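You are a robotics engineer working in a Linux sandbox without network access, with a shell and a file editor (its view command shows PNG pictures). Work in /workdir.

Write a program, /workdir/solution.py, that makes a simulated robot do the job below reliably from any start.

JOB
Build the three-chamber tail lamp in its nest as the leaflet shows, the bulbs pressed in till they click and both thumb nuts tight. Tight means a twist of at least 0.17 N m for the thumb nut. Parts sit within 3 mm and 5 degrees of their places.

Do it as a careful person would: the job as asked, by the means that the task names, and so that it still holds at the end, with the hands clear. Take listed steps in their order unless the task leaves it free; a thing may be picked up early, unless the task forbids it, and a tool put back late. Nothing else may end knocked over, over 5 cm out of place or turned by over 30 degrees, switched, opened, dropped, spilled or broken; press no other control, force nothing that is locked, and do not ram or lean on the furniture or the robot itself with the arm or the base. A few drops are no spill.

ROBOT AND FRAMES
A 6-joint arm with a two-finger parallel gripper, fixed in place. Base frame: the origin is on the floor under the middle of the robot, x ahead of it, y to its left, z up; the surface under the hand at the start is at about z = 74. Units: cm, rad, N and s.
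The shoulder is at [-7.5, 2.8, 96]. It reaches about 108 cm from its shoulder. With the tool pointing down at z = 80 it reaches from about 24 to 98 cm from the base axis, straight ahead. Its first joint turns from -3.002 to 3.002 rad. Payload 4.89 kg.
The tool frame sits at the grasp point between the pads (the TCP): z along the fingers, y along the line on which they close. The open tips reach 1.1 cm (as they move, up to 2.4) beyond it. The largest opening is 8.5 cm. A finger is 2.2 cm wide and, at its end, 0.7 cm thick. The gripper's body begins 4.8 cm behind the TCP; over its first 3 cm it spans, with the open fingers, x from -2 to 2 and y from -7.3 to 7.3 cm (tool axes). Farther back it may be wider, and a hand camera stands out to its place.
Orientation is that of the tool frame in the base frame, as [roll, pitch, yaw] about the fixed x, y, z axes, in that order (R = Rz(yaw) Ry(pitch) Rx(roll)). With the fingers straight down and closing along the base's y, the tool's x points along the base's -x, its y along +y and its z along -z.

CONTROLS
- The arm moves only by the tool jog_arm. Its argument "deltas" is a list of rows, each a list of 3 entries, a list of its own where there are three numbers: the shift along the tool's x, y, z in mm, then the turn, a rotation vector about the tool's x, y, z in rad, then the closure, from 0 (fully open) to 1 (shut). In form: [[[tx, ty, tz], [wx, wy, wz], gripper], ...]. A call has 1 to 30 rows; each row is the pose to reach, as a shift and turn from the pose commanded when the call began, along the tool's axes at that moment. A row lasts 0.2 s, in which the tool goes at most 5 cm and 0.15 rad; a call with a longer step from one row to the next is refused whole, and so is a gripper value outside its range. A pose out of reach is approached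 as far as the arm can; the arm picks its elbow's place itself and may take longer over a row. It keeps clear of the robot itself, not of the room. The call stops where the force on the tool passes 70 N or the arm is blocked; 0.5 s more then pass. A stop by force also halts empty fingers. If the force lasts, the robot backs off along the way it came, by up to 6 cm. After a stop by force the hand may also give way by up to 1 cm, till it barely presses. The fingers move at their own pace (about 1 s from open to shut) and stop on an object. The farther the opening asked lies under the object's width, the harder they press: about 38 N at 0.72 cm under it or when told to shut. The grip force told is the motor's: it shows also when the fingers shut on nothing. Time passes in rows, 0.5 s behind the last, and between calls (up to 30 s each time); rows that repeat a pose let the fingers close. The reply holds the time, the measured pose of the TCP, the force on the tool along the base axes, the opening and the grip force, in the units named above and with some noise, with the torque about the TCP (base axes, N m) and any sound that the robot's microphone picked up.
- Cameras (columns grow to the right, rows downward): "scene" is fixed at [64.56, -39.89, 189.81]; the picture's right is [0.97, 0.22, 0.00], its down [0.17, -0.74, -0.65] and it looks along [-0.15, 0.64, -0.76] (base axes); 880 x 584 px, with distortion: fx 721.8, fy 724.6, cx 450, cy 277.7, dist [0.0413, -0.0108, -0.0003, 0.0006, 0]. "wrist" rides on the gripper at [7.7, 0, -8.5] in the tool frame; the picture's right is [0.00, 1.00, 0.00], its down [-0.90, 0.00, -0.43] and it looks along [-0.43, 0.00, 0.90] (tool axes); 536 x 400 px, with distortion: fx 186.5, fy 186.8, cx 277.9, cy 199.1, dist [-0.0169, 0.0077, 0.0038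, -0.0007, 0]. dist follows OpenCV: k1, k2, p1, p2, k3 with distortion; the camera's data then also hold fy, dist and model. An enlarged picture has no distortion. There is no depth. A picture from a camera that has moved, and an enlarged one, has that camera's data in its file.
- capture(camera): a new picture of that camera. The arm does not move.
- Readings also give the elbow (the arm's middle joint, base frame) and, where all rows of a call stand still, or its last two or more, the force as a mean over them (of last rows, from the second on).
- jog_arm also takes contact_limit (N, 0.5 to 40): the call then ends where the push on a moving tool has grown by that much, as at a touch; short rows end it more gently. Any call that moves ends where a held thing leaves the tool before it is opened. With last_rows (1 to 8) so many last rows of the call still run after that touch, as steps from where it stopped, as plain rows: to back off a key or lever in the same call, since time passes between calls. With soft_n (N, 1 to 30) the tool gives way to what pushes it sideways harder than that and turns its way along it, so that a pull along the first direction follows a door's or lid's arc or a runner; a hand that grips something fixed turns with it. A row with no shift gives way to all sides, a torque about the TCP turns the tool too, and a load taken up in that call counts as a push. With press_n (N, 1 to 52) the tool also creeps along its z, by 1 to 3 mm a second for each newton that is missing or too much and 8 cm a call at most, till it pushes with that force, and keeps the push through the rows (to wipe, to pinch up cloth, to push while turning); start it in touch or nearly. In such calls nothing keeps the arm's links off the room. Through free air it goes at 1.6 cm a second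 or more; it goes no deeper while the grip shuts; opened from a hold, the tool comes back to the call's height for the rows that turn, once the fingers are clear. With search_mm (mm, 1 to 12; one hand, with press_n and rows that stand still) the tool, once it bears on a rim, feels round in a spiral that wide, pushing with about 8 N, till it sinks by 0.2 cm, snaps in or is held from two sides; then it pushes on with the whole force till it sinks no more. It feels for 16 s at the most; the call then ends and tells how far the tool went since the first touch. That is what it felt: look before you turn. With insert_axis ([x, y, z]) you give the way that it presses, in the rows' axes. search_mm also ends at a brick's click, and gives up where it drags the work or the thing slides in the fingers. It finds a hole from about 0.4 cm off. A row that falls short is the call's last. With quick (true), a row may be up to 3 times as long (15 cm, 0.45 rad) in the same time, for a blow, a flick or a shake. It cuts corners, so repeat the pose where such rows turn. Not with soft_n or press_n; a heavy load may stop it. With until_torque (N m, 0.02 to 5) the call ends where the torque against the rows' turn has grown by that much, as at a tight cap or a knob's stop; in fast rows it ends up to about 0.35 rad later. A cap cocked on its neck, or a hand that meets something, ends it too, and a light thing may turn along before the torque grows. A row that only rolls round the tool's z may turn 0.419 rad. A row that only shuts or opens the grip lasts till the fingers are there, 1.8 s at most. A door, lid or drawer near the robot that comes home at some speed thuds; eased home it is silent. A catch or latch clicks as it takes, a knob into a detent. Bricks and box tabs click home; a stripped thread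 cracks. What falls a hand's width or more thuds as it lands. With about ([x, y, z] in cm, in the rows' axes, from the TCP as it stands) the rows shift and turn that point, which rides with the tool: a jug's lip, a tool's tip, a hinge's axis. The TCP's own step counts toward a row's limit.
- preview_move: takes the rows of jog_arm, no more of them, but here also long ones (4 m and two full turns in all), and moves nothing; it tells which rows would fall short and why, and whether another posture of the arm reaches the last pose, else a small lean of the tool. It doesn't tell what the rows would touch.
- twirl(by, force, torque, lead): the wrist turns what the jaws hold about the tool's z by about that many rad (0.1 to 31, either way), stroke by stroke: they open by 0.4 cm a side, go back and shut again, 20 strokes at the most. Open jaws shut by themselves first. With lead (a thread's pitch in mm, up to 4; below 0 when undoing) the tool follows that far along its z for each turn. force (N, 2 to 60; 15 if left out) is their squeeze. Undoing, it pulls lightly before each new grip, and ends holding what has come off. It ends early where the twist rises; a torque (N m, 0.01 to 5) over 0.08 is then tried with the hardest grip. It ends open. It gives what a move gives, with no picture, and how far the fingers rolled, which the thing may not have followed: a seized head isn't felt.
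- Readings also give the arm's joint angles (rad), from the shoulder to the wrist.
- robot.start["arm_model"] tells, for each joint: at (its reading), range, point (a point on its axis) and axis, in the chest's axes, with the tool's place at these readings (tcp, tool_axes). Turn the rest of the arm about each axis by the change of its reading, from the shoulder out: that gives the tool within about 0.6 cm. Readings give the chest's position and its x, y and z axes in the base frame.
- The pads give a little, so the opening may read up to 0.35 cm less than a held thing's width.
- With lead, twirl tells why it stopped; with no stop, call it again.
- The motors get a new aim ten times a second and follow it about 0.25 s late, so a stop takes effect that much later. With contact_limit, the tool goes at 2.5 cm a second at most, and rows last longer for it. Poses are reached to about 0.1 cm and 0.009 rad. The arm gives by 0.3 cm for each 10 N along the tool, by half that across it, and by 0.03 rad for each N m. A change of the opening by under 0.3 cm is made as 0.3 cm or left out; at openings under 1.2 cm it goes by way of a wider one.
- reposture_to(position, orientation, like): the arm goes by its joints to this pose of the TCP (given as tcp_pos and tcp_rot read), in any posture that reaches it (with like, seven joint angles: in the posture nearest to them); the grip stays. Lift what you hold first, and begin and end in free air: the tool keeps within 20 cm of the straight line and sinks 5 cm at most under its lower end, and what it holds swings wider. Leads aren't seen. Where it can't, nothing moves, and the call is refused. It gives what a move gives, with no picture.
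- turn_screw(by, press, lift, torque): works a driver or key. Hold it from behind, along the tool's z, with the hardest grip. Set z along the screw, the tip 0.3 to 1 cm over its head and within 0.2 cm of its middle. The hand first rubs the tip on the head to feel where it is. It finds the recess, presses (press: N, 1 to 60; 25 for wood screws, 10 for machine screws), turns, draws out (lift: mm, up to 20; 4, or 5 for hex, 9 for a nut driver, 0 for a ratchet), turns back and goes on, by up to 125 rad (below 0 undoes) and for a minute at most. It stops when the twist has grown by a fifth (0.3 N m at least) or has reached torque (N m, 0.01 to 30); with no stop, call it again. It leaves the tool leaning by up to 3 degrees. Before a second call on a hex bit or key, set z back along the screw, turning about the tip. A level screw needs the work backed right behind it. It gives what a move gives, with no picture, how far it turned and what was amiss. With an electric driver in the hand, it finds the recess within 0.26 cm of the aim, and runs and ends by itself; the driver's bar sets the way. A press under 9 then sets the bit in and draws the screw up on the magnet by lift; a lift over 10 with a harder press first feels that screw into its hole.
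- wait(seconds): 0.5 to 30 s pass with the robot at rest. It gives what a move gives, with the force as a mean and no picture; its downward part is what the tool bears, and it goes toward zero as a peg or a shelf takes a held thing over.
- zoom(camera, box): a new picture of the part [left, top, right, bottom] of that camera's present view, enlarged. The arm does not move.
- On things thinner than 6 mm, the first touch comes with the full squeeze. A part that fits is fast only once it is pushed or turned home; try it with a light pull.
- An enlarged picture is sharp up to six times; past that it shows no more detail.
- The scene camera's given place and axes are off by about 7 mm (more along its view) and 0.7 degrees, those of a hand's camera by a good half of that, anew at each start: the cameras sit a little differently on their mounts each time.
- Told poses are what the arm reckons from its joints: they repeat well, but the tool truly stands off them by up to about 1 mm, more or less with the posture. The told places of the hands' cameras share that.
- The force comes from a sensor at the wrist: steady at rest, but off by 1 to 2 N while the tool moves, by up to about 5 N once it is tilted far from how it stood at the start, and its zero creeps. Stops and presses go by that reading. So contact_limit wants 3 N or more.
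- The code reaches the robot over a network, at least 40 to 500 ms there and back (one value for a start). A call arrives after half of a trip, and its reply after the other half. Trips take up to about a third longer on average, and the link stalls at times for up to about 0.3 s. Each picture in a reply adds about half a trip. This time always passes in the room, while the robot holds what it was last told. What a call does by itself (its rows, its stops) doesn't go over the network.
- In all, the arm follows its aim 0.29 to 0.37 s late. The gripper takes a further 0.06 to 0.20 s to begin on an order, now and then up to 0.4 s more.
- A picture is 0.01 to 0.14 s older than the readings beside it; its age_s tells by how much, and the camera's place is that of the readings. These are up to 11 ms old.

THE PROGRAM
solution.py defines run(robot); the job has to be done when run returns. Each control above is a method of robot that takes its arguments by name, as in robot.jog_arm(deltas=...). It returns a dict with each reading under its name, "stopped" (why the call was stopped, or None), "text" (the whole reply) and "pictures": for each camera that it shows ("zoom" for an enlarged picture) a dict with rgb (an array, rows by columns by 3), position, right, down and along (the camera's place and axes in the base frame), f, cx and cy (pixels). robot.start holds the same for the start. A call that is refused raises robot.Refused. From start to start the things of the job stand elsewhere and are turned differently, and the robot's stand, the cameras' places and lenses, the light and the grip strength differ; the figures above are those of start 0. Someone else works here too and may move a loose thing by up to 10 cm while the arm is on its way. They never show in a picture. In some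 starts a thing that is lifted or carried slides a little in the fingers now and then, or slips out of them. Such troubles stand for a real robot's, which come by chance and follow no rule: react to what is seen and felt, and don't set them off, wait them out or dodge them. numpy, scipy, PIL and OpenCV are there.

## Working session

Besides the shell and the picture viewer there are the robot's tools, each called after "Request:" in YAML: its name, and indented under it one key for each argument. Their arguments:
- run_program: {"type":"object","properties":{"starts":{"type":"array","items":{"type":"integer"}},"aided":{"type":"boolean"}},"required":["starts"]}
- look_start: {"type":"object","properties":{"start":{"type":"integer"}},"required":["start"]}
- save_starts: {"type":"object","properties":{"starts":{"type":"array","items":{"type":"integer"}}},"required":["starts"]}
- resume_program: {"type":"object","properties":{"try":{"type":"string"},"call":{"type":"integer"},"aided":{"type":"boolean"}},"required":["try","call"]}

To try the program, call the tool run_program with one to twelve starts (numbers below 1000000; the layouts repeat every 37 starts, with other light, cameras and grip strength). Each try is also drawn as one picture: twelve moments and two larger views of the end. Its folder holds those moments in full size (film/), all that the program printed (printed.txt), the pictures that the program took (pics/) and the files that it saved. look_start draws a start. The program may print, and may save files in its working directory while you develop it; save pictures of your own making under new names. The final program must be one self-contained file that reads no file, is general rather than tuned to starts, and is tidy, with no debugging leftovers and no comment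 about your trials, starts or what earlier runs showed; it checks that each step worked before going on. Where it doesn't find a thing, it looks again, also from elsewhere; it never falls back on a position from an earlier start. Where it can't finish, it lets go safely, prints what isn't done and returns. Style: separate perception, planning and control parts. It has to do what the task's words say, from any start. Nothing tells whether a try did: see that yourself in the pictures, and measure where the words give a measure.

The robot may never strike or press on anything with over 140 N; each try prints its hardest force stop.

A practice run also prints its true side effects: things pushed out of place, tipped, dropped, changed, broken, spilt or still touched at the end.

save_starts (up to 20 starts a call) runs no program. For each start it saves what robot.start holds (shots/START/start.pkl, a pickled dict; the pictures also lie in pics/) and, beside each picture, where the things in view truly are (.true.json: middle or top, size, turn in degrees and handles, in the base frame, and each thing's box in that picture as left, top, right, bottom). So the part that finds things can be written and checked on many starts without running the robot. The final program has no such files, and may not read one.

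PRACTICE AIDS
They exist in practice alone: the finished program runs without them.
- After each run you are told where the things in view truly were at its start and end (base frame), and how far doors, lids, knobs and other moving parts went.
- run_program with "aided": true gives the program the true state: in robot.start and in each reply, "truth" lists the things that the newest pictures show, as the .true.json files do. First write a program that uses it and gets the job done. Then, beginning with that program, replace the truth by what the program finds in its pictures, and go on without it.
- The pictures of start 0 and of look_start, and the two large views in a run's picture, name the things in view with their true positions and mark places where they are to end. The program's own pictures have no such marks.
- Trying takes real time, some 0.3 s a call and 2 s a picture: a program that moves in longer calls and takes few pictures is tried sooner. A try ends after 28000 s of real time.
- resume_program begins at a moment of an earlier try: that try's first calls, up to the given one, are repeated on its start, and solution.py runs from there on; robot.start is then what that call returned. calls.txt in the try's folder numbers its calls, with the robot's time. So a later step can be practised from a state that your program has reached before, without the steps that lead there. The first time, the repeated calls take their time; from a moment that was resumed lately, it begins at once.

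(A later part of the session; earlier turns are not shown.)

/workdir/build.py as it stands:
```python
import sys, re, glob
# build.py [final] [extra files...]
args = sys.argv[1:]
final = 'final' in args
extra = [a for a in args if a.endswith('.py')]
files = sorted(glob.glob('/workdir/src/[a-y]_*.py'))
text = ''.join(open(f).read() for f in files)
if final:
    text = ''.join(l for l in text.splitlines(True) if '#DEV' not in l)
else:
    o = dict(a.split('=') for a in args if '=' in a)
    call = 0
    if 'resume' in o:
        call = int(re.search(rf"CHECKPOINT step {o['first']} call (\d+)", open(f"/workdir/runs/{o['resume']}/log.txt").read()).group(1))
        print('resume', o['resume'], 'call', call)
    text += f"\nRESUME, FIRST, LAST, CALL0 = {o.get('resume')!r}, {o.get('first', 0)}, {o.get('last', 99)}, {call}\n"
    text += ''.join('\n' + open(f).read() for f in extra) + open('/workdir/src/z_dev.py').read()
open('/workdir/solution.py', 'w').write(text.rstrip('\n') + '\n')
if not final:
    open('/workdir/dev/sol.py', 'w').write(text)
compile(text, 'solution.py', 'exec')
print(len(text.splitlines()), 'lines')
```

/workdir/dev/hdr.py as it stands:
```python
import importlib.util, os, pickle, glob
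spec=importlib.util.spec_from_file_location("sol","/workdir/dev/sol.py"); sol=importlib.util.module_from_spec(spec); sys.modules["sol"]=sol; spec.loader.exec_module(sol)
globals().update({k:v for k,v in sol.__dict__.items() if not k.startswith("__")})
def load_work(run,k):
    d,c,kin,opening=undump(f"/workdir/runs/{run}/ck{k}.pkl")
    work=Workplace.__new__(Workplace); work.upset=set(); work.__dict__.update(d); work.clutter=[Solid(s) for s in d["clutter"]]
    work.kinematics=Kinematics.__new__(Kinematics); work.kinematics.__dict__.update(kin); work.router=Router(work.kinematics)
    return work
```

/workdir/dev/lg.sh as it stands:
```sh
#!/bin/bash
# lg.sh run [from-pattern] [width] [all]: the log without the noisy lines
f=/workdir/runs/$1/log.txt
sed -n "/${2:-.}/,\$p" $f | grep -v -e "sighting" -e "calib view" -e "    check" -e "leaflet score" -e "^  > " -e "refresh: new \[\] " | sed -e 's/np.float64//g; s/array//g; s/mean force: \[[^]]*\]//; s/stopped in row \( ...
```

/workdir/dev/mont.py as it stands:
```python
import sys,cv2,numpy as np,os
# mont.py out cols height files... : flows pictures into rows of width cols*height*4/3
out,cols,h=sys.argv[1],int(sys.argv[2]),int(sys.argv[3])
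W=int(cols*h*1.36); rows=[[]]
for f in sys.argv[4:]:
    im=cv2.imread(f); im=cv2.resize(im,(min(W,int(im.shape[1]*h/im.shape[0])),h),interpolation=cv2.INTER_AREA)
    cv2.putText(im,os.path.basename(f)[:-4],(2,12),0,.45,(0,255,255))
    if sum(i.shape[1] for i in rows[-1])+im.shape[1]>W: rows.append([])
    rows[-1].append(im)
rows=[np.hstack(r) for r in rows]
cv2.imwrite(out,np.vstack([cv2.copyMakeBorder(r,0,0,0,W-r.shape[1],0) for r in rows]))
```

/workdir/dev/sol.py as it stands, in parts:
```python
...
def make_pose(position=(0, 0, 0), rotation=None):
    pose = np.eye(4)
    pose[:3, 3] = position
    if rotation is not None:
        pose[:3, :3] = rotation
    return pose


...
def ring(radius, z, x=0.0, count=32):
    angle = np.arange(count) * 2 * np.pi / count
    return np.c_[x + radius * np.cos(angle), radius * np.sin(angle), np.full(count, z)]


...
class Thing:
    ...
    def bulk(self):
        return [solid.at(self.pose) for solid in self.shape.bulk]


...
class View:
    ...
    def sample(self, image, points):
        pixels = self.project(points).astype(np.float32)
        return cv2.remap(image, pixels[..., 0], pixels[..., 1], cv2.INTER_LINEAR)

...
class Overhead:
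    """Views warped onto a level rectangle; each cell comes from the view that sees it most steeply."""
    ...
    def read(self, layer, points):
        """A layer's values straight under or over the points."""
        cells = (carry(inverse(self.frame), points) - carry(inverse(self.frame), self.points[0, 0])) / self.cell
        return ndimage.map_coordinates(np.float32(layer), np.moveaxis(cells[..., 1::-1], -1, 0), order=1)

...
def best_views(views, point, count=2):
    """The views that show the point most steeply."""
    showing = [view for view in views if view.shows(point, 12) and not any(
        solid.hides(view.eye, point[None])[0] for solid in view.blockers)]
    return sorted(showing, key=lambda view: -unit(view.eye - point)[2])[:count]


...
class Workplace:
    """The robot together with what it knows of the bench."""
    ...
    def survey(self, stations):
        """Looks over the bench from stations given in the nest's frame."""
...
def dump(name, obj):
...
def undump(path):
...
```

```bash
cd /workdir && cat > dev/x_survey.py <<'EOF'
_refresh = Workplace.refresh


def _refresh_dump(self, views, frame, halves, *unlisted):
    truth = [dict(name=n, centre=c) for n, cs in self.arm.robot.truth.items() for c in cs]
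    dump("survey", dict(out=[(None, views)], nest=self.nest, leaflet=self.leaflet, truth=truth))
    return _refresh(self, views, frame, halves, *unlisted)


Workplace.refresh = _refresh_dump
EOF
python3 build.py dev/x_survey.py last=-1; dev/lg.sh 028_start7 "CHECKPOINT step 4" 200 | grep -v -e "held [sl]" | head -60
```

```text
2444 lines
CHECKPOINT step 4 call 194
located gasket [22.271 66.898 75.471] z[ 0. -0. 1.] h40.42 0.99
pick gasket [22.272 66.898 77.318] z[-0. 0. -1.] h-139.58 open 7.0 final True cost 0.0
pre-grasp [22.303 66.918 75.483] z[ 0.004 -0.001 1. ] h40.42 0.95 moved [0.032 0.02 0.012]
 #202 t396.1 jog_a19 {'cl': 5} [22.43, 66.9, 77.26] F [-0.1, -0.5, -0.2] w 7.04 0.2
 TRUTH lamp gasket [22.4, 66.9, 80.1] yaw 40.0 tilt 0
in hand gasket 0.93 
 TRUTH lamp gasket [42.6, 47.4, 80.6] yaw -39.0 tilt 12
 #206 t404.2 jog_a17 [45.01, 45.26, 83.6] F [-0.1, -0.3, -0.9] w 5.04 0.1 stopped in row 17: the held thing left the tool; the commanded pose is now the measured one
SETBACK gasket at +0 cm the move was stopped: stopped in row 17: the held thing left the tool; the commanded pose is now the measured one
 #207 t407.6 jog_a13 {'cl': 15} [45.0, 45.25, 87.02] F [-0.1, -0.5, -1.5] w 5.04 0.0
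 guess [41.99 47.031 78.053] z[0.419 0.544 0.727] h-38.02 support 0.28 misfit 0.09 gap -0.62 merit 0.00
 guess [42.498 47.488 80.489] z[-0.166 -0.159 0.973] h141.31 support 0.89 misfit 0.09 gap 0.17 merit 0.76
 guess [41.934 46.984 78.198] z[0.409 0.544 0.733] h141.26 support 0.32 misfit 0.10 gap -0.60 merit 0.04
 guess [41.963 47.22 77.88 ] z[0.416 0.528 0.74 ] h-37.55 support 0.25 misfit 0.09 gap -0.69 merit -0.02
 guess [41.901 46.971 77.778] z[0.458 0.589 0.666] h-37.62 support 0.24 misfit 0.09 gap -0.97 merit -0.04
 guess [41.954 47.245 77.868] z[0.415 0.531 0.739] h-37.50 support 0.25 misfit 0.09 gap -0.70 merit -0.02
 guess [42.498 47.488 80.489] z[-0.166 -0.159 0.973] h141.31 support 0.89 misfit 0.09 gap 0.17 merit 0.76
 guess [42.006 47.058 77.975] z[0.425 0.547 0.722] h-37.68 support 0.27 misfit 0.09 gap -0.73 merit 0.00
stray gasket [42.498 47.488 80.489] z[-0.166 -0.159 0.973] h141.31 0.89
 guess [44.138 49.537 78.748] z[0.611 0.776 0.153] h-38.45 support 0.44 misfit 0.20 gap -0.54 merit 0.08
 guess [44.288 49.871 78.784] z[-0.614 -0.778 -0.137] h-38.50 support 0.41 misfit 0.20 gap -0.52 merit 0.05
 guess [43.997 49.367 79.18 ] z[0.572 0.77 0.283] h-37.62 support 0.18 misfit 0.20 gap -0.26 merit -0.09
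 guess [44.065 49.573 78.674] z[0.614 0.778 0.131] h141.52 support 0.44 misfit 0.20 gap -0.55 merit 0.08
 guess [44.093 49.554 78.718] z[0.613 0.777 0.141] h141.52 support 0.46 misfit 0.20 gap -0.50 merit 0.11
 guess [43.868 49.198 78.9 ] z[0.556 0.795 0.241] h-35.64 support 0.18 misfit 0.20 gap -0.49 merit -0.17
 guess [44.263 49.896 78.77 ] z[-0.614 -0.778 -0.136] h141.50 support 0.41 misfit 0.20 gap -0.53 merit 0.05
 guess [44.178 49.551 78.799] z[0.609 0.774 0.176] h-38.47 support 0.38 misfit 0.20 gap -0.48 merit 0.03
stray gasket [44.093 49.554 78.718] z[0.613 0.777 0.141] h141.52 0.46
drag gasket [44.216 49.709 83.983] z[ 0. 0. -1.] h-150.00 [3.536 3.536 0. ]
 TRUTH lamp gasket [44.5, 49.3, 78.5] yaw -42.0 tilt 51
 #224 t443.1 jog_a29 {'cl': 3} [44.25, 49.7, 81.79] F [0.7, -0.5, -0.8] w 0.0 32.4 TOUCH
 #225 t447.9 jog_a20 {'press_n': 3, 'cl': 15} [47.74, 53.21, 78.99] F [-0.1, -1.0, -0.5] w 0.0 32.5
 guess [44.226 49.469 77.422] z[0.6 0.572 0.559] h139.06 support 0.58 misfit 0.12 gap -0.61 merit 0.27
 guess [44.295 49.623 77.181] z[0.597 0.568 0.567] h-42.18 support 0.53 misfit 0.12 gap -0.47 merit 0.26
 guess [44.224 49.449 77.438] z[0.603 0.576 0.552] h-40.94 support 0.58 misfit 0.13 gap -0.64 merit 0.27
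 guess [44.297 49.641 77.154] z[0.6 0.574 0.557] h137.69 support 0.54 misfit 0.12 gap -0.47 merit 0.27
 guess [44.304 49.654 77.135] z[0.6 0.573 0.559] h-42.23 support 0.53 misfit 0.12 gap -0.50 merit 0.26
 guess [44.622 49.691 76.778] z[0.594 0.563 0.574] h139.41 support 0.58 misfit 0.12 gap -1.32 merit 0.28
 guess [44.415 49.281 77.401] z[0.6 0.573 0.558] h-40.78 support 0.55 misfit 0.12 gap -0.69 merit 0.24
 guess [44.633 49.375 77.074] z[0.601 0.575 0.555] h-42.20 support 0.53 misfit 0.13 gap -0.58 merit 0.22
stray gasket [44.622 49.691 76.778] z[0.594 0.563 0.574] h139.41 0.58
 guess [44.298 49.461 77.567] z[0.592 0.54 0.598] h138.70 support 0.43 misfit 0.27 gap -0.48 merit 0.01
 guess [44.349 49.611 77.292] z[0.586 0.551 0.594] h-41.11 support 0.45 misfit 0.26 gap -0.59 merit 0.02
 guess [44.111 49.222 77.808] z[0.606 0.582 0.543] h136.70 support 0.38 misfit 0.27 gap -0.43 merit -0.01
 guess [44.325 49.584 77.195] z[0.597 0.565 0.569] h-42.14 support 0.42 misfit 0.26 gap -0.49 merit 0.02
 guess [44.28 49.437 77.679] z[0.589 0.566 0.576] h-40.82 support 0.43 misfit 0.26 gap -0.38 merit 0.05
 guess [44.469 49.559 78.239] z[-0.579 -0.593 -0.56 ] h139.12 support 0.61 misfit 0.27 gap -0.43 merit 0.21
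 guess [44.106 49.392 77.618] z[0.606 0.582 0.542] h137.37 support 0.41 misfit 0.26 gap -0.37 merit 0.04
 guess [44.372 49.599 77.224] z[0.588 0.562 0.582] h137.87 support 0.42 misfit 0.26 gap -0.35 merit 0.06
stray gasket [44.469 49.559 78.239] z[-0.579 -0.593 -0.56 ] h139.12 0.61
drag gasket [44.353 49.44 82.63 ] z[ 0. 0. -1.] h-150.00 [3.536 3.536 0. ]
 #243 t482.5 jog_a29 {'cl': 3} [44.42, 49.42, 82.59] F [0.9, -0.3, -0.3] w 0.0 36.2 TOUCH
 #244 t487.3 jog_a20 {'press_n': 3, 'cl': 15} [47.86, 52.95, 79.89] F [-0.5, -0.9, -0.5] w 0.0 35.4
 guess [44.224 49.391 77.459] z[0.601 0.576 0.554] h139.06 support 0.55 misfit 0.12 gap -0.56 merit 0.26
 guess [44.296 49.561 77.197] z[0.598 0.573 0.561] h137.74 support 0.51 misfit 0.12 gap -0.41 merit 0.26
 guess [44.286 49.582 77.183] z[0.599 0.574 0.559] h137.71 support 0.51 misfit 0.12 gap -0.41 merit 0.26
 guess [44.288 49.62 77.149] z[0.598 0.574 0.559] h137.81 support 0.52 misfit 0.12 gap -0.46 merit 0.25
 guess [44.589 49.31 77.12 ] z[0.602 0.578 0.551] h-42.54 support 0.49 misfit 0.13 gap -0.41 merit 0.24
 guess [44.496 49.69 78.217] z[-0.566 -0.585 -0.581] h-42.70 support 0.73 misfit 0.17 gap 0.07 merit 0.55
```

Request:
run_program:
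  starts: [12,14,15,16,17,18,19,37,38,39,40,41]
  aided: true

```text
start 12: the program ran to its end; ended at 58 s after 40 calls; force stops 0; side effects: none; picture: runs/029_start12/film.png
truly, at the start (base frame, cm): triple reflector middle [40.3, 53.1, 74.8], turned -42.0 degrees; lamp gasket middle [23.3, 70.1, 75.6], turned 17.0 degrees; lamp bezel middle [66.8, 40.2, 75.8], turned 41.0 degrees; orange lens middle [64.9, 51.9, 75.8], turned -40.0 degrees; red lens middle [77.5, 30.8, 75.8], turned 10.0 degrees; white lens middle [65.7, 23.8, 75.8], turned -169.0 degrees; orange wedge bulb middle [12.3, 84.2, 75.0], turned 162.0 degrees; clear wedge bulb middle [37.3, 70.8, 75.0], turned 164.0 degrees; clear wedge bulb middle [34.8, 92.1, 75.0], turned 146.0 degrees; thumb nut middle [75.0, 19.5, 74.8], turned 54.0 degrees; thumb nut middle [83.4, 37.1, 74.8], turned 69.0 degrees
truly, at the end (base frame, cm): triple reflector middle [40.3, 53.1, 74.8], turned -42.0 degrees; lamp gasket middle [23.3, 70.1, 75.6], turned 17.0 degrees; lamp bezel middle [66.8, 40.2, 75.8], turned 41.0 degrees; orange lens middle [64.9, 51.9, 75.8], turned -40.0 degrees; red lens middle [77.5, 30.8, 75.8], turned 10.0 degrees; white lens middle [65.7, 23.8, 75.8], turned -169.0 degrees; orange wedge bulb middle [12.3, 84.2, 75.0], turned 162.0 degrees; clear wedge bulb middle [37.3, 70.8, 75.0], turned 164.0 degrees; clear wedge bulb middle [34.8, 92.1, 75.0], turned 146.0 degrees; thumb nut middle [75.0, 19.5, 74.8], turned 54.0 degrees; thumb nut middle [83.4, 37.1, 74.8], turned 69.0 degrees; lamp housing middle [48.8, 55.9, 77.5], turned -45.0 degrees; blue parts rest middle [66.8, 40.2, 74.7], turned -49.0 degrees; leaflet middle [75.0, 73.1, 87.3],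 turned -37.0 degrees

start 14: the program ran to its end; ended at 71 s after 40 calls; force stops 0; side effects: none; picture: runs/029_start14/film.png
truly, at the start (base frame, cm): triple reflector middle [45.5, 33.6, 74.8], turned 137.0 degrees; lamp gasket middle [27.7, 71.3, 75.6], turned 45.0 degrees; lamp bezel middle [66.6, 31.0, 75.8], turned 47.0 degrees; orange lens middle [82.5, 23.0, 75.8], turned -114.0 degrees; red lens middle [88.0, 40.6, 75.8], turned 116.0 degrees; white lens middle [57.5, 14.8, 75.8], turned 151.0 degrees; orange wedge bulb middle [29.2, 54.4, 75.0], turned -106.0 degrees; clear wedge bulb middle [21.6, 53.1, 75.0], turned -107.0 degrees; clear wedge bulb middle [43.6, 68.4, 75.0], turned 165.0 degrees; thumb nut middle [85.9, 32.4, 74.8], turned 89.0 degrees; thumb nut middle [65.6, 13.5, 74.8], turned 177.0 degrees; yellow parts rest middle [27.7, 71.3, 74.7], turned -45.0 degrees; bulb rack middle [21.6, 80.3, 75.0], turned -45.0 degrees
truly, at the end (base frame, cm): triple reflector middle [45.5, 33.6, 74.8], turned 137.0 degrees; lamp gasket middle [27.7, 71.3, 75.6], turned 45.0 degrees; lamp bezel middle [66.6, 31.0, 75.8], turned 47.0 degrees; orange lens middle [82.5, 23.0, 75.8], turned -114.0 degrees; red lens middle [88.0, 40.6, 75.8], turned 116.0 degrees; white lens middle [57.5, 14.8, 75.8], turned 151.0 degrees; orange wedge bulb middle [29.2, 54.4, 75.0], turned -106.0 degrees; clear wedge bulb middle [21.6, 53.1, 75.0], turned -107.0 degrees; clear wedge bulb middle [43.6, 68.4, 75.0], turned 165.0 degrees; thumb nut middle [85.9, 32.4, 74.8], turned 89.0 degrees; thumb nut middle [65.6, 13.5, 74.8], turned 177.0 degrees; lamp housing middle [48.8, 48.8, 77.5], turned -45.0 degrees; blue parts rest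 middle [66.6, 31.0, 74.7], turned -43.0 degrees; leaflet middle [72.8, 69.3, 87.3], turned -30.0 degrees

start 15: the program ran to its end; ended at 76 s after 40 calls; force stops 0; side effects: none; picture: runs/029_start15/film.png
truly, at the start (base frame, cm): triple reflector middle [52.5, 72.2, 74.8], turned 130.0 degrees; lamp gasket middle [24.6, 77.0, 75.6], turned 67.0 degrees; lamp bezel middle [62.8, 47.3, 75.8], turned 38.0 degrees; orange lens middle [67.4, 27.6, 75.8], turned -41.0 degrees; red lens middle [83.3, 33.9, 75.8], turned 110.0 degrees; white lens middle [44.0, 46.7, 75.8], turned -58.0 degrees; orange wedge bulb middle [15.3, 94.6, 75.0], turned -57.0 degrees; clear wedge bulb middle [33.7, 68.7, 75.0], turned -140.0 degrees; clear wedge bulb middle [30.6, 66.4, 75.0], turned 61.0 degrees; thumb nut middle [76.5, 19.9, 74.8], turned -168.0 degrees; thumb nut middle [74.8, 38.8, 74.8], turned 78.0 degrees; blue parts rest middle [62.8, 47.3, 74.7], turned -52.0 degrees; lamp housing middle [48.8, 62.9, 77.5], turned -45.0 degrees
truly, at the end (base frame, cm): triple reflector middle [52.5, 72.2, 74.8], turned 130.0 degrees; lamp gasket middle [24.6, 77.0, 75.6], turned 67.0 degrees; lamp bezel middle [62.8, 47.3, 75.8], turned 38.0 degrees; orange lens middle [67.4, 27.6, 75.8], turned -41.0 degrees; red lens middle [83.3, 33.9, 75.8], turned 110.0 degrees; white lens middle [44.0, 46.7, 75.8], turned -58.0 degrees; orange wedge bulb middle [15.3, 94.6, 75.0], turned -57.0 degrees; clear wedge bulb middle [33.7, 68.7, 75.0], turned -140.0 degrees; clear wedge bulb middle [30.6, 66.4, 75.0], turned 61.0 degrees; thumb nut middle [76.5, 19.9, 74.8], turned -168.0 degrees; thumb nut middle [74.8, 38.8, 74.8], turned 78.0 degrees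; lamp housing middle [48.8, 62.9, 77.5], turned -45.0 degrees; blue parts rest middle [62.8, 47.3, 74.7], turned -52.0 degrees; leaflet middle [65.5, 85.0, 87.3], turned -47.0 degrees

start 16: the program ran to its end; ended at 72 s after 40 calls; force stops 0; side effects: none; picture: runs/029_start16/film.png
truly, at the start (base frame, cm): triple reflector middle [56.1, 18.2, 74.8], turned 10.0 degrees; lamp gasket middle [56.3, 31.2, 75.6], turned 10.0 degrees; lamp bezel middle [62.8, -29.6, 75.8], turned 7.0 degrees; orange lens middle [50.6, -58.1, 75.8], turned 141.0 degrees; red lens middle [81.3, -40.0, 75.8], turned 173.0 degrees; white lens middle [62.4, -51.0, 75.8], turned 144.0 degrees; orange wedge bulb middle [66.0, 46.4, 75.0], turned -134.0 degrees; clear wedge bulb middle [66.5, 39.0, 75.0], turned 47.0 degrees; clear wedge bulb middle [76.1, 32.6, 75.0], turned -105.0 degrees; thumb nut middle [45.1, -35.1, 74.8], turned 126.0 degrees; thumb nut middle [45.9, -28.8, 74.8], turned 152.0 degrees; lamp housing middle [59.0, -5.0, 77.5], turned -90.0 degrees; yellow parts rest middle [56.3, 31.2, 74.7], turned -80.0 degrees
truly, at the end (base frame, cm): triple reflector middle [56.1, 18.2, 74.8], turned 10.0 degrees; lamp gasket middle [56.3, 31.2, 75.6], turned 10.0 degrees; lamp bezel middle [62.8, -29.6, 75.8], turned 7.0 degrees; orange lens middle [50.6, -58.1, 75.8], turned 141.0 degrees; red lens middle [81.3, -40.0, 75.8], turned 173.0 degrees; white lens middle [62.4, -51.0, 75.8], turned 144.0 degrees; orange wedge bulb middle [66.0, 46.4, 75.0], turned -134.0 degrees; clear wedge bulb middle [66.5, 39.0, 75.0], turned 47.0 degrees; clear wedge bulb middle [76.1, 32.6, 75.0], turned -105.0 degrees; thumb nut middle [45.1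, -35.1, 74.8], turned 126.0 degrees; thumb nut middle [45.9, -28.8, 74.8], turned 152.0 degrees; lamp housing middle [59.0, -5.0, 77.5], turned -90.0 degrees; blue parts rest middle [62.8, -29.6, 74.7], turned -83.0 degrees; leaflet middle [90.9, -12.4, 87.3], turned -89.0 degrees

start 17: the program ran to its end; ended at 67 s after 40 calls; force stops 0; side effects: none; picture: runs/029_start17/film.png
truly, at the start (base frame, cm): triple reflector middle [39.0, 46.9, 74.8], turned 111.0 degrees; lamp gasket middle [30.1, 68.6, 75.6], turned 45.0 degrees; lamp bezel middle [73.6, 27.4, 75.8], turned 49.0 degrees; orange lens middle [80.9, 4.3, 75.8], turned -43.0 degrees; red lens middle [74.4, 45.4, 75.8], turned 130.0 degrees; white lens middle [50.2, 38.9, 75.8], turned 138.0 degrees; orange wedge bulb middle [39.0, 65.2, 75.0], turned -121.0 degrees; clear wedge bulb middle [45.0, 64.4, 75.0], turned 132.0 degrees; clear wedge bulb middle [15.7, 79.8, 75.0], turned -101.0 degrees; thumb nut middle [84.1, 49.2, 74.8], turned -82.0 degrees; thumb nut middle [90.4, 6.9, 74.8], turned -160.0 degrees
truly, at the end (base frame, cm): triple reflector middle [39.0, 46.9, 74.8], turned 111.0 degrees; lamp gasket middle [30.1, 68.6, 75.6], turned 45.0 degrees; lamp bezel middle [73.6, 27.4, 75.8], turned 49.0 degrees; orange lens middle [80.9, 4.3, 75.8], turned -43.0 degrees; red lens middle [74.4, 45.4, 75.8], turned 130.0 degrees; white lens middle [50.2, 38.9, 75.8], turned 138.0 degrees; orange wedge bulb middle [39.0, 65.2, 75.0], turned -121.0 degrees; clear wedge bulb middle [45.0, 64.4, 75.0], turned 132.0 degrees; clear wedge bulb middle [15.7, 79.8, 75.0], turned -101.0 degrees; thumb nut middle [84.1, 49.2, 74.8], turned -82.0 degrees; thumb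 nut middle [90.4, 6.9, 74.8], turned -160.0 degrees; lamp housing middle [55.9, 48.8, 77.5], turned -45.0 degrees; blue parts rest middle [73.6, 27.4, 74.7], turned -41.0 degrees; leaflet middle [67.7, 73.6, 87.3], turned -48.0 degrees

start 18: the program ran to its end; ended at 58 s after 40 calls; force stops 0; side effects: none; picture: runs/029_start18/film.png
truly, at the start (base frame, cm): triple reflector middle [25.6, 50.6, 74.8], turned -140.0 degrees; lamp gasket middle [23.2, 62.0, 75.6], turned 45.0 degrees; lamp bezel middle [65.5, 23.4, 75.8], turned 50.0 degrees; orange lens middle [71.0, 1.0, 75.8], turned -167.0 degrees; red lens middle [47.6, 25.3, 75.8], turned -168.0 degrees; white lens middle [68.0, 12.6, 75.8], turned -121.0 degrees; orange wedge bulb middle [45.2, 64.7, 75.0], turned 16.0 degrees; clear wedge bulb middle [41.2, 68.9, 75.0], turned 31.0 degrees; clear wedge bulb middle [26.7, 39.1, 75.0], turned -51.0 degrees; thumb nut middle [48.6, 12.8, 74.8], turned -109.0 degrees; thumb nut middle [77.1, 14.6, 74.8], turned 46.0 degrees; yellow parts rest middle [23.2, 62.0, 74.7], turned -45.0 degrees; bulb rack middle [21.6, 73.2, 75.0], turned -45.0 degrees; lamp housing middle [48.8, 41.7, 77.5], turned -45.0 degrees
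truly, at the end (base frame, cm): triple reflector middle [25.6, 50.6, 74.8], turned -140.0 degrees; lamp gasket middle [23.2, 62.0, 75.6], turned 45.0 degrees; lamp bezel middle [65.5, 23.4, 75.8], turned 50.0 degrees; orange lens middle [71.0, 1.0, 75.8], turned -167.0 degrees; red lens middle [47.6, 25.3, 75.8], turned -168.0 degrees; white lens middle [68.0, 12.6, 75.8], turned -121.0 degrees; orange wedge bulb middle [45.2, 64.7, 75.0], turned 16.0 degrees; clear wedge bulb middle [41.2, 68.9, 75.0], turned 31.0 degrees; thumb nut middle [48.6, 12.8, 74.8], turned -109.0 degrees; thumb nut middle [77.1, 14.6, 74.8], turned 46.0 degrees; lamp housing middle [48.8, 41.7, 77.5], turned -45.0 degrees; blue parts rest middle [65.5, 23.4, 74.7], turned -40.0 degrees; leaflet middle [72.0, 56.3, 87.3], turned -44.0 degrees

start 19: the program ran to its end; ended at 60 s after 40 calls; force stops 0; side effects: none; picture: runs/029_start19/film.png
truly, at the start (base frame, cm): triple reflector middle [45.2, 39.5, 74.8], turned -55.0 degrees; lamp gasket middle [28.4, 58.7, 75.6], turned 43.0 degrees; lamp bezel middle [70.6, 23.4, 75.8], turned 43.0 degrees; orange lens middle [68.9, 40.1, 75.8], turned -11.0 degrees; red lens middle [78.8, 17.0, 75.8], turned 42.0 degrees; white lens middle [80.0, 8.2, 75.8], turned -39.0 degrees; orange wedge bulb middle [41.0, 79.0, 75.0], turned 121.0 degrees; clear wedge bulb middle [22.4, 62.5, 75.0], turned 89.0 degrees; clear wedge bulb middle [27.7, 83.2, 75.0], turned -153.0 degrees; thumb nut middle [88.3, 24.3, 74.8], turned 58.0 degrees; thumb nut middle [93.1, 27.6, 74.8], turned 63.0 degrees; yellow parts rest middle [28.4, 58.7, 74.7], turned -47.0 degrees; lamp housing middle [55.9, 41.7, 77.5], turned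 -45.0 degrees; bulb rack middle [28.6, 73.2, 75.0], turned -45.0 degrees
truly, at the end (base frame, cm): triple reflector middle [45.2, 39.5, 74.8], turned -55.0 degrees; lamp gasket middle [28.4, 58.7, 75.6], turned 43.0 degrees; lamp bezel middle [70.6, 23.4, 75.8], turned 43.0 degrees; orange lens middle [68.9, 40.1, 75.8], turned -11.0 degrees; red lens middle [78.8, 17.0, 75.8], turned 42.0 degrees; white lens middle [80.0, 8.2, 75.8], turned -39.0 degrees; orange wedge bulb middle [41.0, 79.0, 75.0], turned 121.0 degrees; clear wedge bulb middle [27.7, 83.2, 75.0], turned -153.0 degrees; thumb nut middle [88.3, 24.3, 74.8], turned 58.0 degrees; thumb nut middle [93.1, 27.6, 74.8], turned 63.0 degrees; lamp housing middle [55.9, 41.7, 77.5], turned -45.0 degrees; blue parts rest middle [70.6, 23.4, 74.7], turned -47.0 degrees; leaflet middle [78.8, 59.7, 87.3], turned -50.0 degrees

start 37: the program ran to its end; ended at 65 s after 40 calls; force stops 0; side effects: none; picture: runs/029_start37/film.png
truly, at the start (base frame, cm): triple reflector middle [25.4, 60.1, 74.8], turned 36.0 degrees; lamp gasket middle [24.3, 76.6, 75.6], turned 49.0 degrees; lamp bezel middle [60.6, 34.6, 75.8], turned 48.0 degrees; orange lens middle [68.2, 22.3, 75.8], turned -57.0 degrees; red lens middle [74.7, 13.7, 75.8], turned 30.0 degrees; white lens middle [76.1, 34.8, 75.8], turned -4.0 degrees; orange wedge bulb middle [38.3, 70.0, 75.0], turned -113.0 degrees; clear wedge bulb middle [34.8, 67.8, 75.0], turned -140.0 degrees; clear wedge bulb middle [13.9, 94.2, 75.0], turned -173.0 degrees; thumb nut middle [82.1, 52.3, 74.8], turned 0.0 degrees; thumb nut middle [75.7, 44.5, 74.8], turned 40.0 degrees; lamp housing middle [45.3, 52.3, 77.5], turned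 -45.0 degrees; blue parts rest middle [60.6, 34.6, 74.7], turned -42.0 degrees
truly, at the end (base frame, cm): triple reflector middle [25.4, 60.1, 74.8], turned 36.0 degrees; lamp gasket middle [24.3, 76.6, 75.6], turned 49.0 degrees; lamp bezel middle [60.6, 34.6, 75.8], turned 48.0 degrees; orange lens middle [68.2, 22.3, 75.8], turned -57.0 degrees; red lens middle [74.7, 13.7, 75.8], turned 30.0 degrees; white lens middle [76.1, 34.8, 75.8], turned -4.0 degrees; orange wedge bulb middle [38.3, 70.0, 75.0], turned -113.0 degrees; clear wedge bulb middle [34.8, 67.8, 75.0], turned -140.0 degrees; clear wedge bulb middle [13.9, 94.2, 75.0], turned -173.0 degrees; thumb nut middle [82.1, 52.3, 74.8], turned 0.0 degrees; thumb nut middle [75.7, 44.5, 74.8], turned 40.0 degrees; lamp housing middle [45.3, 52.3, 77.5], turned -45.0 degrees; blue parts rest middle [60.6, 34.6, 74.7], turned -42.0 degrees; leaflet middle [65.5, 76.4, 87.3], turned -39.0 degrees

start 38: the program ran to its end; ended at 67 s after 40 calls; force stops 0; side effects: none; picture: runs/029_start38/film.png
truly, at the start (base frame, cm): triple reflector middle [51.5, 39.6, 74.8], turned -36.0 degrees; lamp gasket middle [41.4, 73.7, 75.6], turned 48.0 degrees; lamp bezel middle [77.6, 31.0, 75.8], turned 46.0 degrees; orange lens middle [79.6, 10.7, 75.8], turned -28.0 degrees; red lens middle [96.4, 32.5, 75.8], turned -66.0 degrees; white lens middle [96.4, 16.3, 75.8], turned 58.0 degrees; orange wedge bulb middle [26.1, 78.4, 75.0], turned 26.0 degrees; clear wedge bulb middle [47.9, 60.6, 75.0], turned 109.0 degrees; clear wedge bulb middle [41.9, 65.1, 75.0], turned 174.0 degrees; thumb nut middle [84.6, 27.0, 74.8], turned -77.0 degrees; thumb nut middle [81.5, 19.1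, 74.8], turned 56.0 degrees
truly, at the end (base frame, cm): triple reflector middle [51.5, 39.6, 74.8], turned -36.0 degrees; lamp gasket middle [41.4, 73.7, 75.6], turned 48.0 degrees; lamp bezel middle [77.6, 31.0, 75.8], turned 46.0 degrees; orange lens middle [79.6, 10.7, 75.8], turned -28.0 degrees; red lens middle [96.4, 32.5, 75.8], turned -66.0 degrees; white lens middle [96.4, 16.3, 75.8], turned 58.0 degrees; clear wedge bulb middle [47.9, 60.6, 75.0], turned 109.0 degrees; clear wedge bulb middle [41.9, 65.1, 75.0], turned 174.0 degrees; thumb nut middle [84.6, 27.0, 74.8], turned -77.0 degrees; thumb nut middle [81.5, 19.1, 74.8], turned 56.0 degrees; lamp housing middle [62.9, 48.8, 77.5], turned -45.0 degrees; blue parts rest middle [77.6, 31.0, 74.7], turned -44.0 degrees; leaflet middle [87.1, 63.3, 87.3], turned -38.0 degrees

start 39: the program ran to its end; ended at 69 s after 40 calls; force stops 0; side effects: none; picture: runs/029_start39/film.png
truly, at the start (base frame, cm): triple reflector middle [24.0, 55.7, 74.8], turned 93.0 degrees; lamp gasket middle [23.0, 76.6, 75.6], turned 47.0 degrees; lamp bezel middle [58.6, 37.9, 75.8], turned 52.0 degrees; orange lens middle [89.1, 29.0, 75.8], turned 40.0 degrees; red lens middle [78.2, 13.2, 75.8], turned -52.0 degrees; white lens middle [65.4, 30.0, 75.8], turned 149.0 degrees; orange wedge bulb middle [42.2, 67.7, 75.0], turned 118.0 degrees; clear wedge bulb middle [35.7, 77.9, 75.0], turned -61.0 degrees; clear wedge bulb middle [32.5, 66.5, 75.0], turned 119.0 degrees; thumb nut middle [39.5, 38.0, 74.8], turned -172.0 degrees; thumb nut middle [67.0, 19.3, 74.8], turned 89.0 degrees; blue parts rest middle [58.6, 37.9, 74.7], turned -38.0 degrees
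truly, at the end (base frame, cm): triple reflector middle [24.0, 55.7, 74.8], turned 93.0 degrees; lamp gasket middle [23.0, 76.6, 75.6], turned 47.0 degrees; lamp bezel middle [58.6, 37.9, 75.8], turned 52.0 degrees; orange lens middle [89.1, 29.0, 75.8], turned 40.0 degrees; red lens middle [78.2, 13.2, 75.8], turned -52.0 degrees; white lens middle [65.4, 30.0, 75.8], turned 149.0 degrees; orange wedge bulb middle [42.2, 67.7, 75.0], turned 118.0 degrees; clear wedge bulb middle [35.7, 77.9, 75.0], turned -61.0 degrees; clear wedge bulb middle [32.5, 66.5, 75.0], turned 119.0 degrees; thumb nut middle [39.5, 38.0, 74.8], turned -172.0 degrees; thumb nut middle [67.0, 19.3, 74.8], turned 89.0 degrees; blue parts rest middle [58.6, 37.9, 74.7], turned -38.0 degrees; lamp housing middle [45.2, 52.3, 77.5], turned -45.0 degrees; leaflet middle [71.4, 64.4, 87.3], turned -54.0 degrees

start 40: the program ran to its end; ended at 69 s after 40 calls; force stops 0; side effects: none; picture: runs/029_start40/film.png
truly, at the start (base frame, cm): triple reflector middle [49.5, -29.3, 74.8], turned -35.0 degrees; lamp gasket middle [69.1, -29.5, 75.6], turned -45.0 degrees; lamp bezel middle [28.3, -68.6, 75.8], turned -45.0 degrees; orange lens middle [39.4, -88.7, 75.8], turned 76.0 degrees; red lens middle [16.5, -86.1, 75.8], turned 27.0 degrees; white lens middle [11.1, -64.5, 75.8], turned 177.0 degrees; orange wedge bulb middle [88.7, -32.0, 75.0], turned -104.0 degrees; clear wedge bulb middle [57.5, -54.0, 75.0], turned -4.0 degrees; clear wedge bulb middle [59.4, -40.6, 75.0], turned -83.0 degrees; thumb nut middle [1.1, -74.7, 74.8], turned 157.0 degrees; thumb nut middle [33.2, -44.6, 74.8], turned 56.0 degrees; yellow parts rest middle [69.1, -29.5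, 74.7], turned -135.0 degrees; bulb rack middle [76.7, -25.1, 75.0], turned -135.0 degrees; lamp housing middle [45.3, -52.3, 77.5], turned -135.0 degrees
truly, at the end (base frame, cm): triple reflector middle [49.5, -29.3, 74.8], turned -35.0 degrees; lamp gasket middle [69.1, -29.5, 75.6], turned -45.0 degrees; lamp bezel middle [28.3, -68.6, 75.8], turned -45.0 degrees; orange lens middle [39.4, -88.7, 75.8], turned 76.0 degrees; red lens middle [16.5, -86.1, 75.8], turned 27.0 degrees; white lens middle [11.1, -64.5, 75.8], turned 177.0 degrees; orange wedge bulb middle [88.7, -32.0, 75.0], turned -104.0 degrees; clear wedge bulb middle [57.5, -54.0, 75.0], turned -4.0 degrees; clear wedge bulb middle [59.4, -40.6, 75.0], turned -83.0 degrees; thumb nut middle [1.1, -74.7, 74.8], turned 157.0 degrees; thumb nut middle [33.2, -44.6, 74.8], turned 56.0 degrees; lamp housing middle [45.3, -52.3, 77.5], turned -135.0 degrees; blue parts rest middle [28.3, -68.6, 74.7], turned -135.0 degrees; leaflet middle [66.2, -74.5, 87.3], turned -124.0 degrees

start 41: the program ran to its end; ended at 78 s after 40 calls; force stops 0; side effects: none; picture: runs/029_start41/film.png
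truly, at the start (base frame, cm): triple reflector middle [45.8, 50.3, 74.8], turned 108.0 degrees; lamp gasket middle [27.1, 78.0, 75.6], turned 34.0 degrees; lamp bezel middle [70.0, 44.4, 75.8], turned 47.0 degrees; orange lens middle [62.0, 67.7, 75.8], turned 113.0 degrees; red lens middle [69.4, 23.3, 75.8], turned 124.0 degrees; white lens middle [76.4, 33.3, 75.8], turned -4.0 degrees; orange wedge bulb middle [43.5, 93.6, 75.0], turned 64.0 degrees; clear wedge bulb middle [34.2, 65.3, 75.0], turned 17.0 degrees; clear wedge bulb middle [37.2, 74.1, 75.0], turned 112.0 degrees; thumb nut middle [86.2, 46.0, 74.8], turned 64.0 degrees; thumb nut middle [82.7, 39.8, 74.8], turned -77.0 degrees; yellow parts rest middle [27.1, 78.0, 74.7], turned -56.0 degrees
truly, at the end (base frame, cm): triple reflector middle [45.8, 50.3, 74.8], turned 108.0 degrees; lamp gasket middle [27.1, 78.0, 75.6], turned 34.0 degrees; lamp bezel middle [70.0, 44.4, 75.8], turned 47.0 degrees; orange lens middle [54.7, 69.9, 75.8], turned 110.0 degrees; red lens middle [69.4, 23.3, 75.8], turned 124.0 degrees; white lens middle [76.4, 33.3, 75.8], turned -4.0 degrees; orange wedge bulb middle [43.5, 93.6, 75.0], turned 64.0 degrees; clear wedge bulb middle [34.2, 65.3, 75.0], turned 17.0 degrees; clear wedge bulb middle [37.2, 74.1, 75.0], turned 112.0 degrees; thumb nut middle [86.2, 46.0, 74.8], turned 64.0 degrees; thumb nut middle [82.7, 39.8, 74.8], turned -77.0 degrees; lamp housing middle [52.3, 59.4, 77.5], turned -45.0 degrees; blue parts rest middle [70.0, 44.4, 74.7], turned -43.0 degrees; leaflet middle [79.8, 71.0, 87.3], turned -46.0 degrees
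```

```bash
cd /workdir && cat > dev/t12.py <<'EOF'
import sys,glob
exec(open('/workdir/dev/hdr.py').read())
sol.dbg=lambda *a:None
for r in sorted(glob.glob('runs/006_*'))+sorted(glob.glob('runs/029_*')):
    d=undump(r+'/survey.pkl'); views=[v for o in d['out'] for v in o[1]]; n=d['nest']
    o=Overhead(views,n.pose@make_pose((0,5,.5)),(68,38),0.2,n.bulk()+d['leaflet'].bulk())
    mat=np.median(o.image[(o.tints.mat>.9)&o.valid],0)
    out=[r[5:].ljust(12),str(mat.round().astype(int))]
    def col(p,rad):
        v=best_views(views,np.array(p))
        if not v: return np.zeros(3)
        pts=np.array(p)+np.vstack([ring(rad*s,0,count=12) for s in (.4,.7,1)])
        return np.median(v[0].sample(v[0].smooth,pts[None])[0],0)
    for name,rad,dz in (('orange wedge bulb',.5,.3),('clear wedge bulb',.5,.3),('orange lens',1.5,1.5),('red lens',1.5,1.5),('white lens',1.5,1.5)):
        t=[t for t in d['truth'] if t['name']==name]
        c=col(np.array(t[0]['centre'])+(0,0,dz),rad) if t else np.zeros(3)
        b=c/mat*(46,100,97)
        out.append(f"{name[0]}{name.split()[-1][0]} w{(c[0]-c[2])/(c[0]+c[2]+12):5.2f}/{(b[0]-b[2])/(b[0]+b[2]+12):5.2f}"+(f" h{(c[1]-c[2])/max(c[0]-c[2],1):5.2f}/{(b[1]-b[2])/max(b[0]-b[2],1):5.2f}" if name[0] in 'or' else ''))
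    print(*out)
EOF
python3 dev/t12.py
```

```text
006_start0   [47 85 81] ob w 0.52/ 0.45 h 0.50/ 0.65 cb w 0.01/-0.08 ol w 0.53/ 0.46 h 0.38/ 0.50 rl w 0.43/ 0.36 h-0.00/-0.02 wl w-0.00/-0.10
006_start1   [50 92 86] ob w 0.34/ 0.24 h 0.51/ 0.72 cb w 0.00/-0.10 ol w 0.56/ 0.49 h 0.38/ 0.48 rl w 0.49/ 0.42 h 0.01/-0.01 wl w 0.00/-0.10
006_start13  [43 76 71] ob w 0.50/ 0.41 h 0.48/ 0.64 cb w 0.03/-0.09 ol w 0.58/ 0.50 h 0.36/ 0.47 rl w 0.57/ 0.49 h 0.02/ 0.00 wl w 0.02/-0.10
006_start2   [41 81 82] ob w 0.55/ 0.54 h 0.56/ 0.66 cb w-0.02/-0.06 ol w 0.54/ 0.52 h 0.40/ 0.48 rl w 0.39/ 0.37 h-0.06/-0.03 wl w-0.05/-0.08
006_start3   [49 88 85] ob w 0.35/ 0.27 h 0.54/ 0.78 cb w-0.02/-0.11 ol w 0.65/ 0.60 h 0.42/ 0.53 rl w 0.44/ 0.37 h-0.01/-0.01 wl w-0.01/-0.10
006_start4   [49 90 84] ob w 0.45/ 0.37 h 0.48/ 0.64 cb w 0.03/-0.07 ol w 0.58/ 0.51 h 0.38/ 0.47 rl w 0.41/ 0.32 h 0.01/-0.02 wl w 0.01/-0.09
006_start6   [ 60 106  99] ob w 0.64/ 0.57 h 0.53/ 0.69 cb w 0.01/-0.11 ol w 0.55/ 0.47 h 0.37/ 0.50 rl w 0.38/ 0.28 h 0.03/ 0.01 wl w 0.01/-0.11
006_start9   [44 83 83] ob w 0.35/ 0.31 h 0.51/ 0.67 cb w-0.05/-0.10 ol w 0.54/ 0.51 h 0.39/ 0.47 rl w 0.37/ 0.33 h-0.05/-0.04 wl w-0.05/-0.10
029_start12  [37 82 84] ob w 0.54/ 0.58 h 0.64/ 0.62 cb w-0.12/-0.07 ol w 0.49/ 0.53 h 0.47/ 0.46 rl w 0.31/ 0.35 h-0.07/-0.02 wl w-0.12/-0.07
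029_start14  [51 92 88] ob w 0.52/ 0.44 h 0.50/ 0.67 cb w 0.00/-0.10 ol w 0.55/ 0.48 h 0.38/ 0.50 rl w 0.42/ 0.34 h-0.00/-0.02 wl w 0.00/-0.10
029_start15  [46 87 85] ob w 0.41/ 0.36 h 0.50/ 0.64 cb w-0.02/-0.08 ol w 0.51/ 0.46 h 0.38/ 0.47 rl w 0.44/ 0.38 h-0.02/-0.03 wl w-0.02/-0.09
029_start16  [46 83 80] ob w 0.58/ 0.52 h 0.55/ 0.71 cb w-0.02/-0.10 ol w 0.54/ 0.48 h 0.39/ 0.51 rl w 0.43/ 0.37 h-0.01/-0.01 wl w-0.02/-0.11
029_start17  [46 86 86] ob w 0.54/ 0.50 h 0.54/ 0.67 cb w-0.03/-0.09 ol w 0.56/ 0.53 h 0.39/ 0.49 rl w 0.39/ 0.35 h-0.03/-0.01 wl w-0.04/-0.09
029_start18  [44 81 79] ob w 0.20/ 0.12 h 0.49/ 0.88 cb w-0.02/-0.10 ol w 0.56/ 0.51 h 0.38/ 0.48 rl w 0.42/ 0.36 h-0.01/-0.01 wl w-0.02/-0.10
029_start19  [49 82 77] ob w 0.67/ 0.59 h 0.51/ 0.70 cb w 0.03/-0.11 ol w 0.56/ 0.46 h 0.35/ 0.49 rl w 0.48/ 0.37 h 0.00/-0.02 wl w 0.03/-0.11
029_start37  [43 82 79] ob w 0.53/ 0.48 h 0.53/ 0.65 cb w-0.00/-0.07 ol w 0.50/ 0.45 h 0.39/ 0.48 rl w 0.39/ 0.33 h-0.01/-0.01 wl w-0.03/-0.10
029_start38  [48 89 85] ob w 0.56/ 0.50 h 0.54/ 0.66 cb w-0.21/-0.29 ol w 0.54/ 0.48 h 0.37/ 0.46 rl w 0.45/ 0.39 h 0.01/-0.00 wl w-0.01/-0.09
029_start39  [47 86 84] ob w 0.51/ 0.45 h 0.51/ 0.66 cb w 0.00/-0.08 ol w 0.57/ 0.52 h 0.38/ 0.49 rl w 0.42/ 0.35 h-0.01/-0.00 wl w-0.02/-0.10
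029_start40  [40 74 69] ob w 0.40/ 0.32 h 0.49/ 0.65 cb w 0.01/-0.09 ol w 0.67/ 0.62 h 0.42/ 0.51 rl w 0.47/ 0.40 h 0.01/-0.01 wl w-0.00/-0.10
029_start41  [46 85 80] ob w 0.50/ 0.43 h 0.49/ 0.63 cb w 0.02/-0.08 ol w-0.28/-0.36 h 4.20/ 2.75 rl w 0.34/ 0.26 h-0.01/-0.05 wl w 0.00/-0.09
```

```bash
cd /workdir && R=runs/028_start7; ls $R/ov*gasket* | head -12 | tr '\n' ' '; python3 dev/mont.py dev/v.png 3 300 $(ls $R/ov*stray_gasket* | sed -n '1,2p;4p;6p')
```

```text
runs/028_start7/ov018_locate_gasket.jpg runs/028_start7/ov019_pre_gasket.jpg runs/028_start7/ov020_held_gasket.jpg runs/028_start7/ov021_stray_gasket.jpg runs/028_start7/ov022_stray_gasket.jpg runs/028_start7/ov023_stray_gasket.jpg runs/028_start7/ov024_stray_gasket.jpg runs/028_start7/ov025_stray_gasket.jpg runs/028_start7/ov026_stray_gasket.jpg runs/028_start7/ov027_pre_gasket.jpg runs/028_start7/ov028_locate_gasket.jpg runs/028_start7/ov029_stray_gasket.jpg 
```

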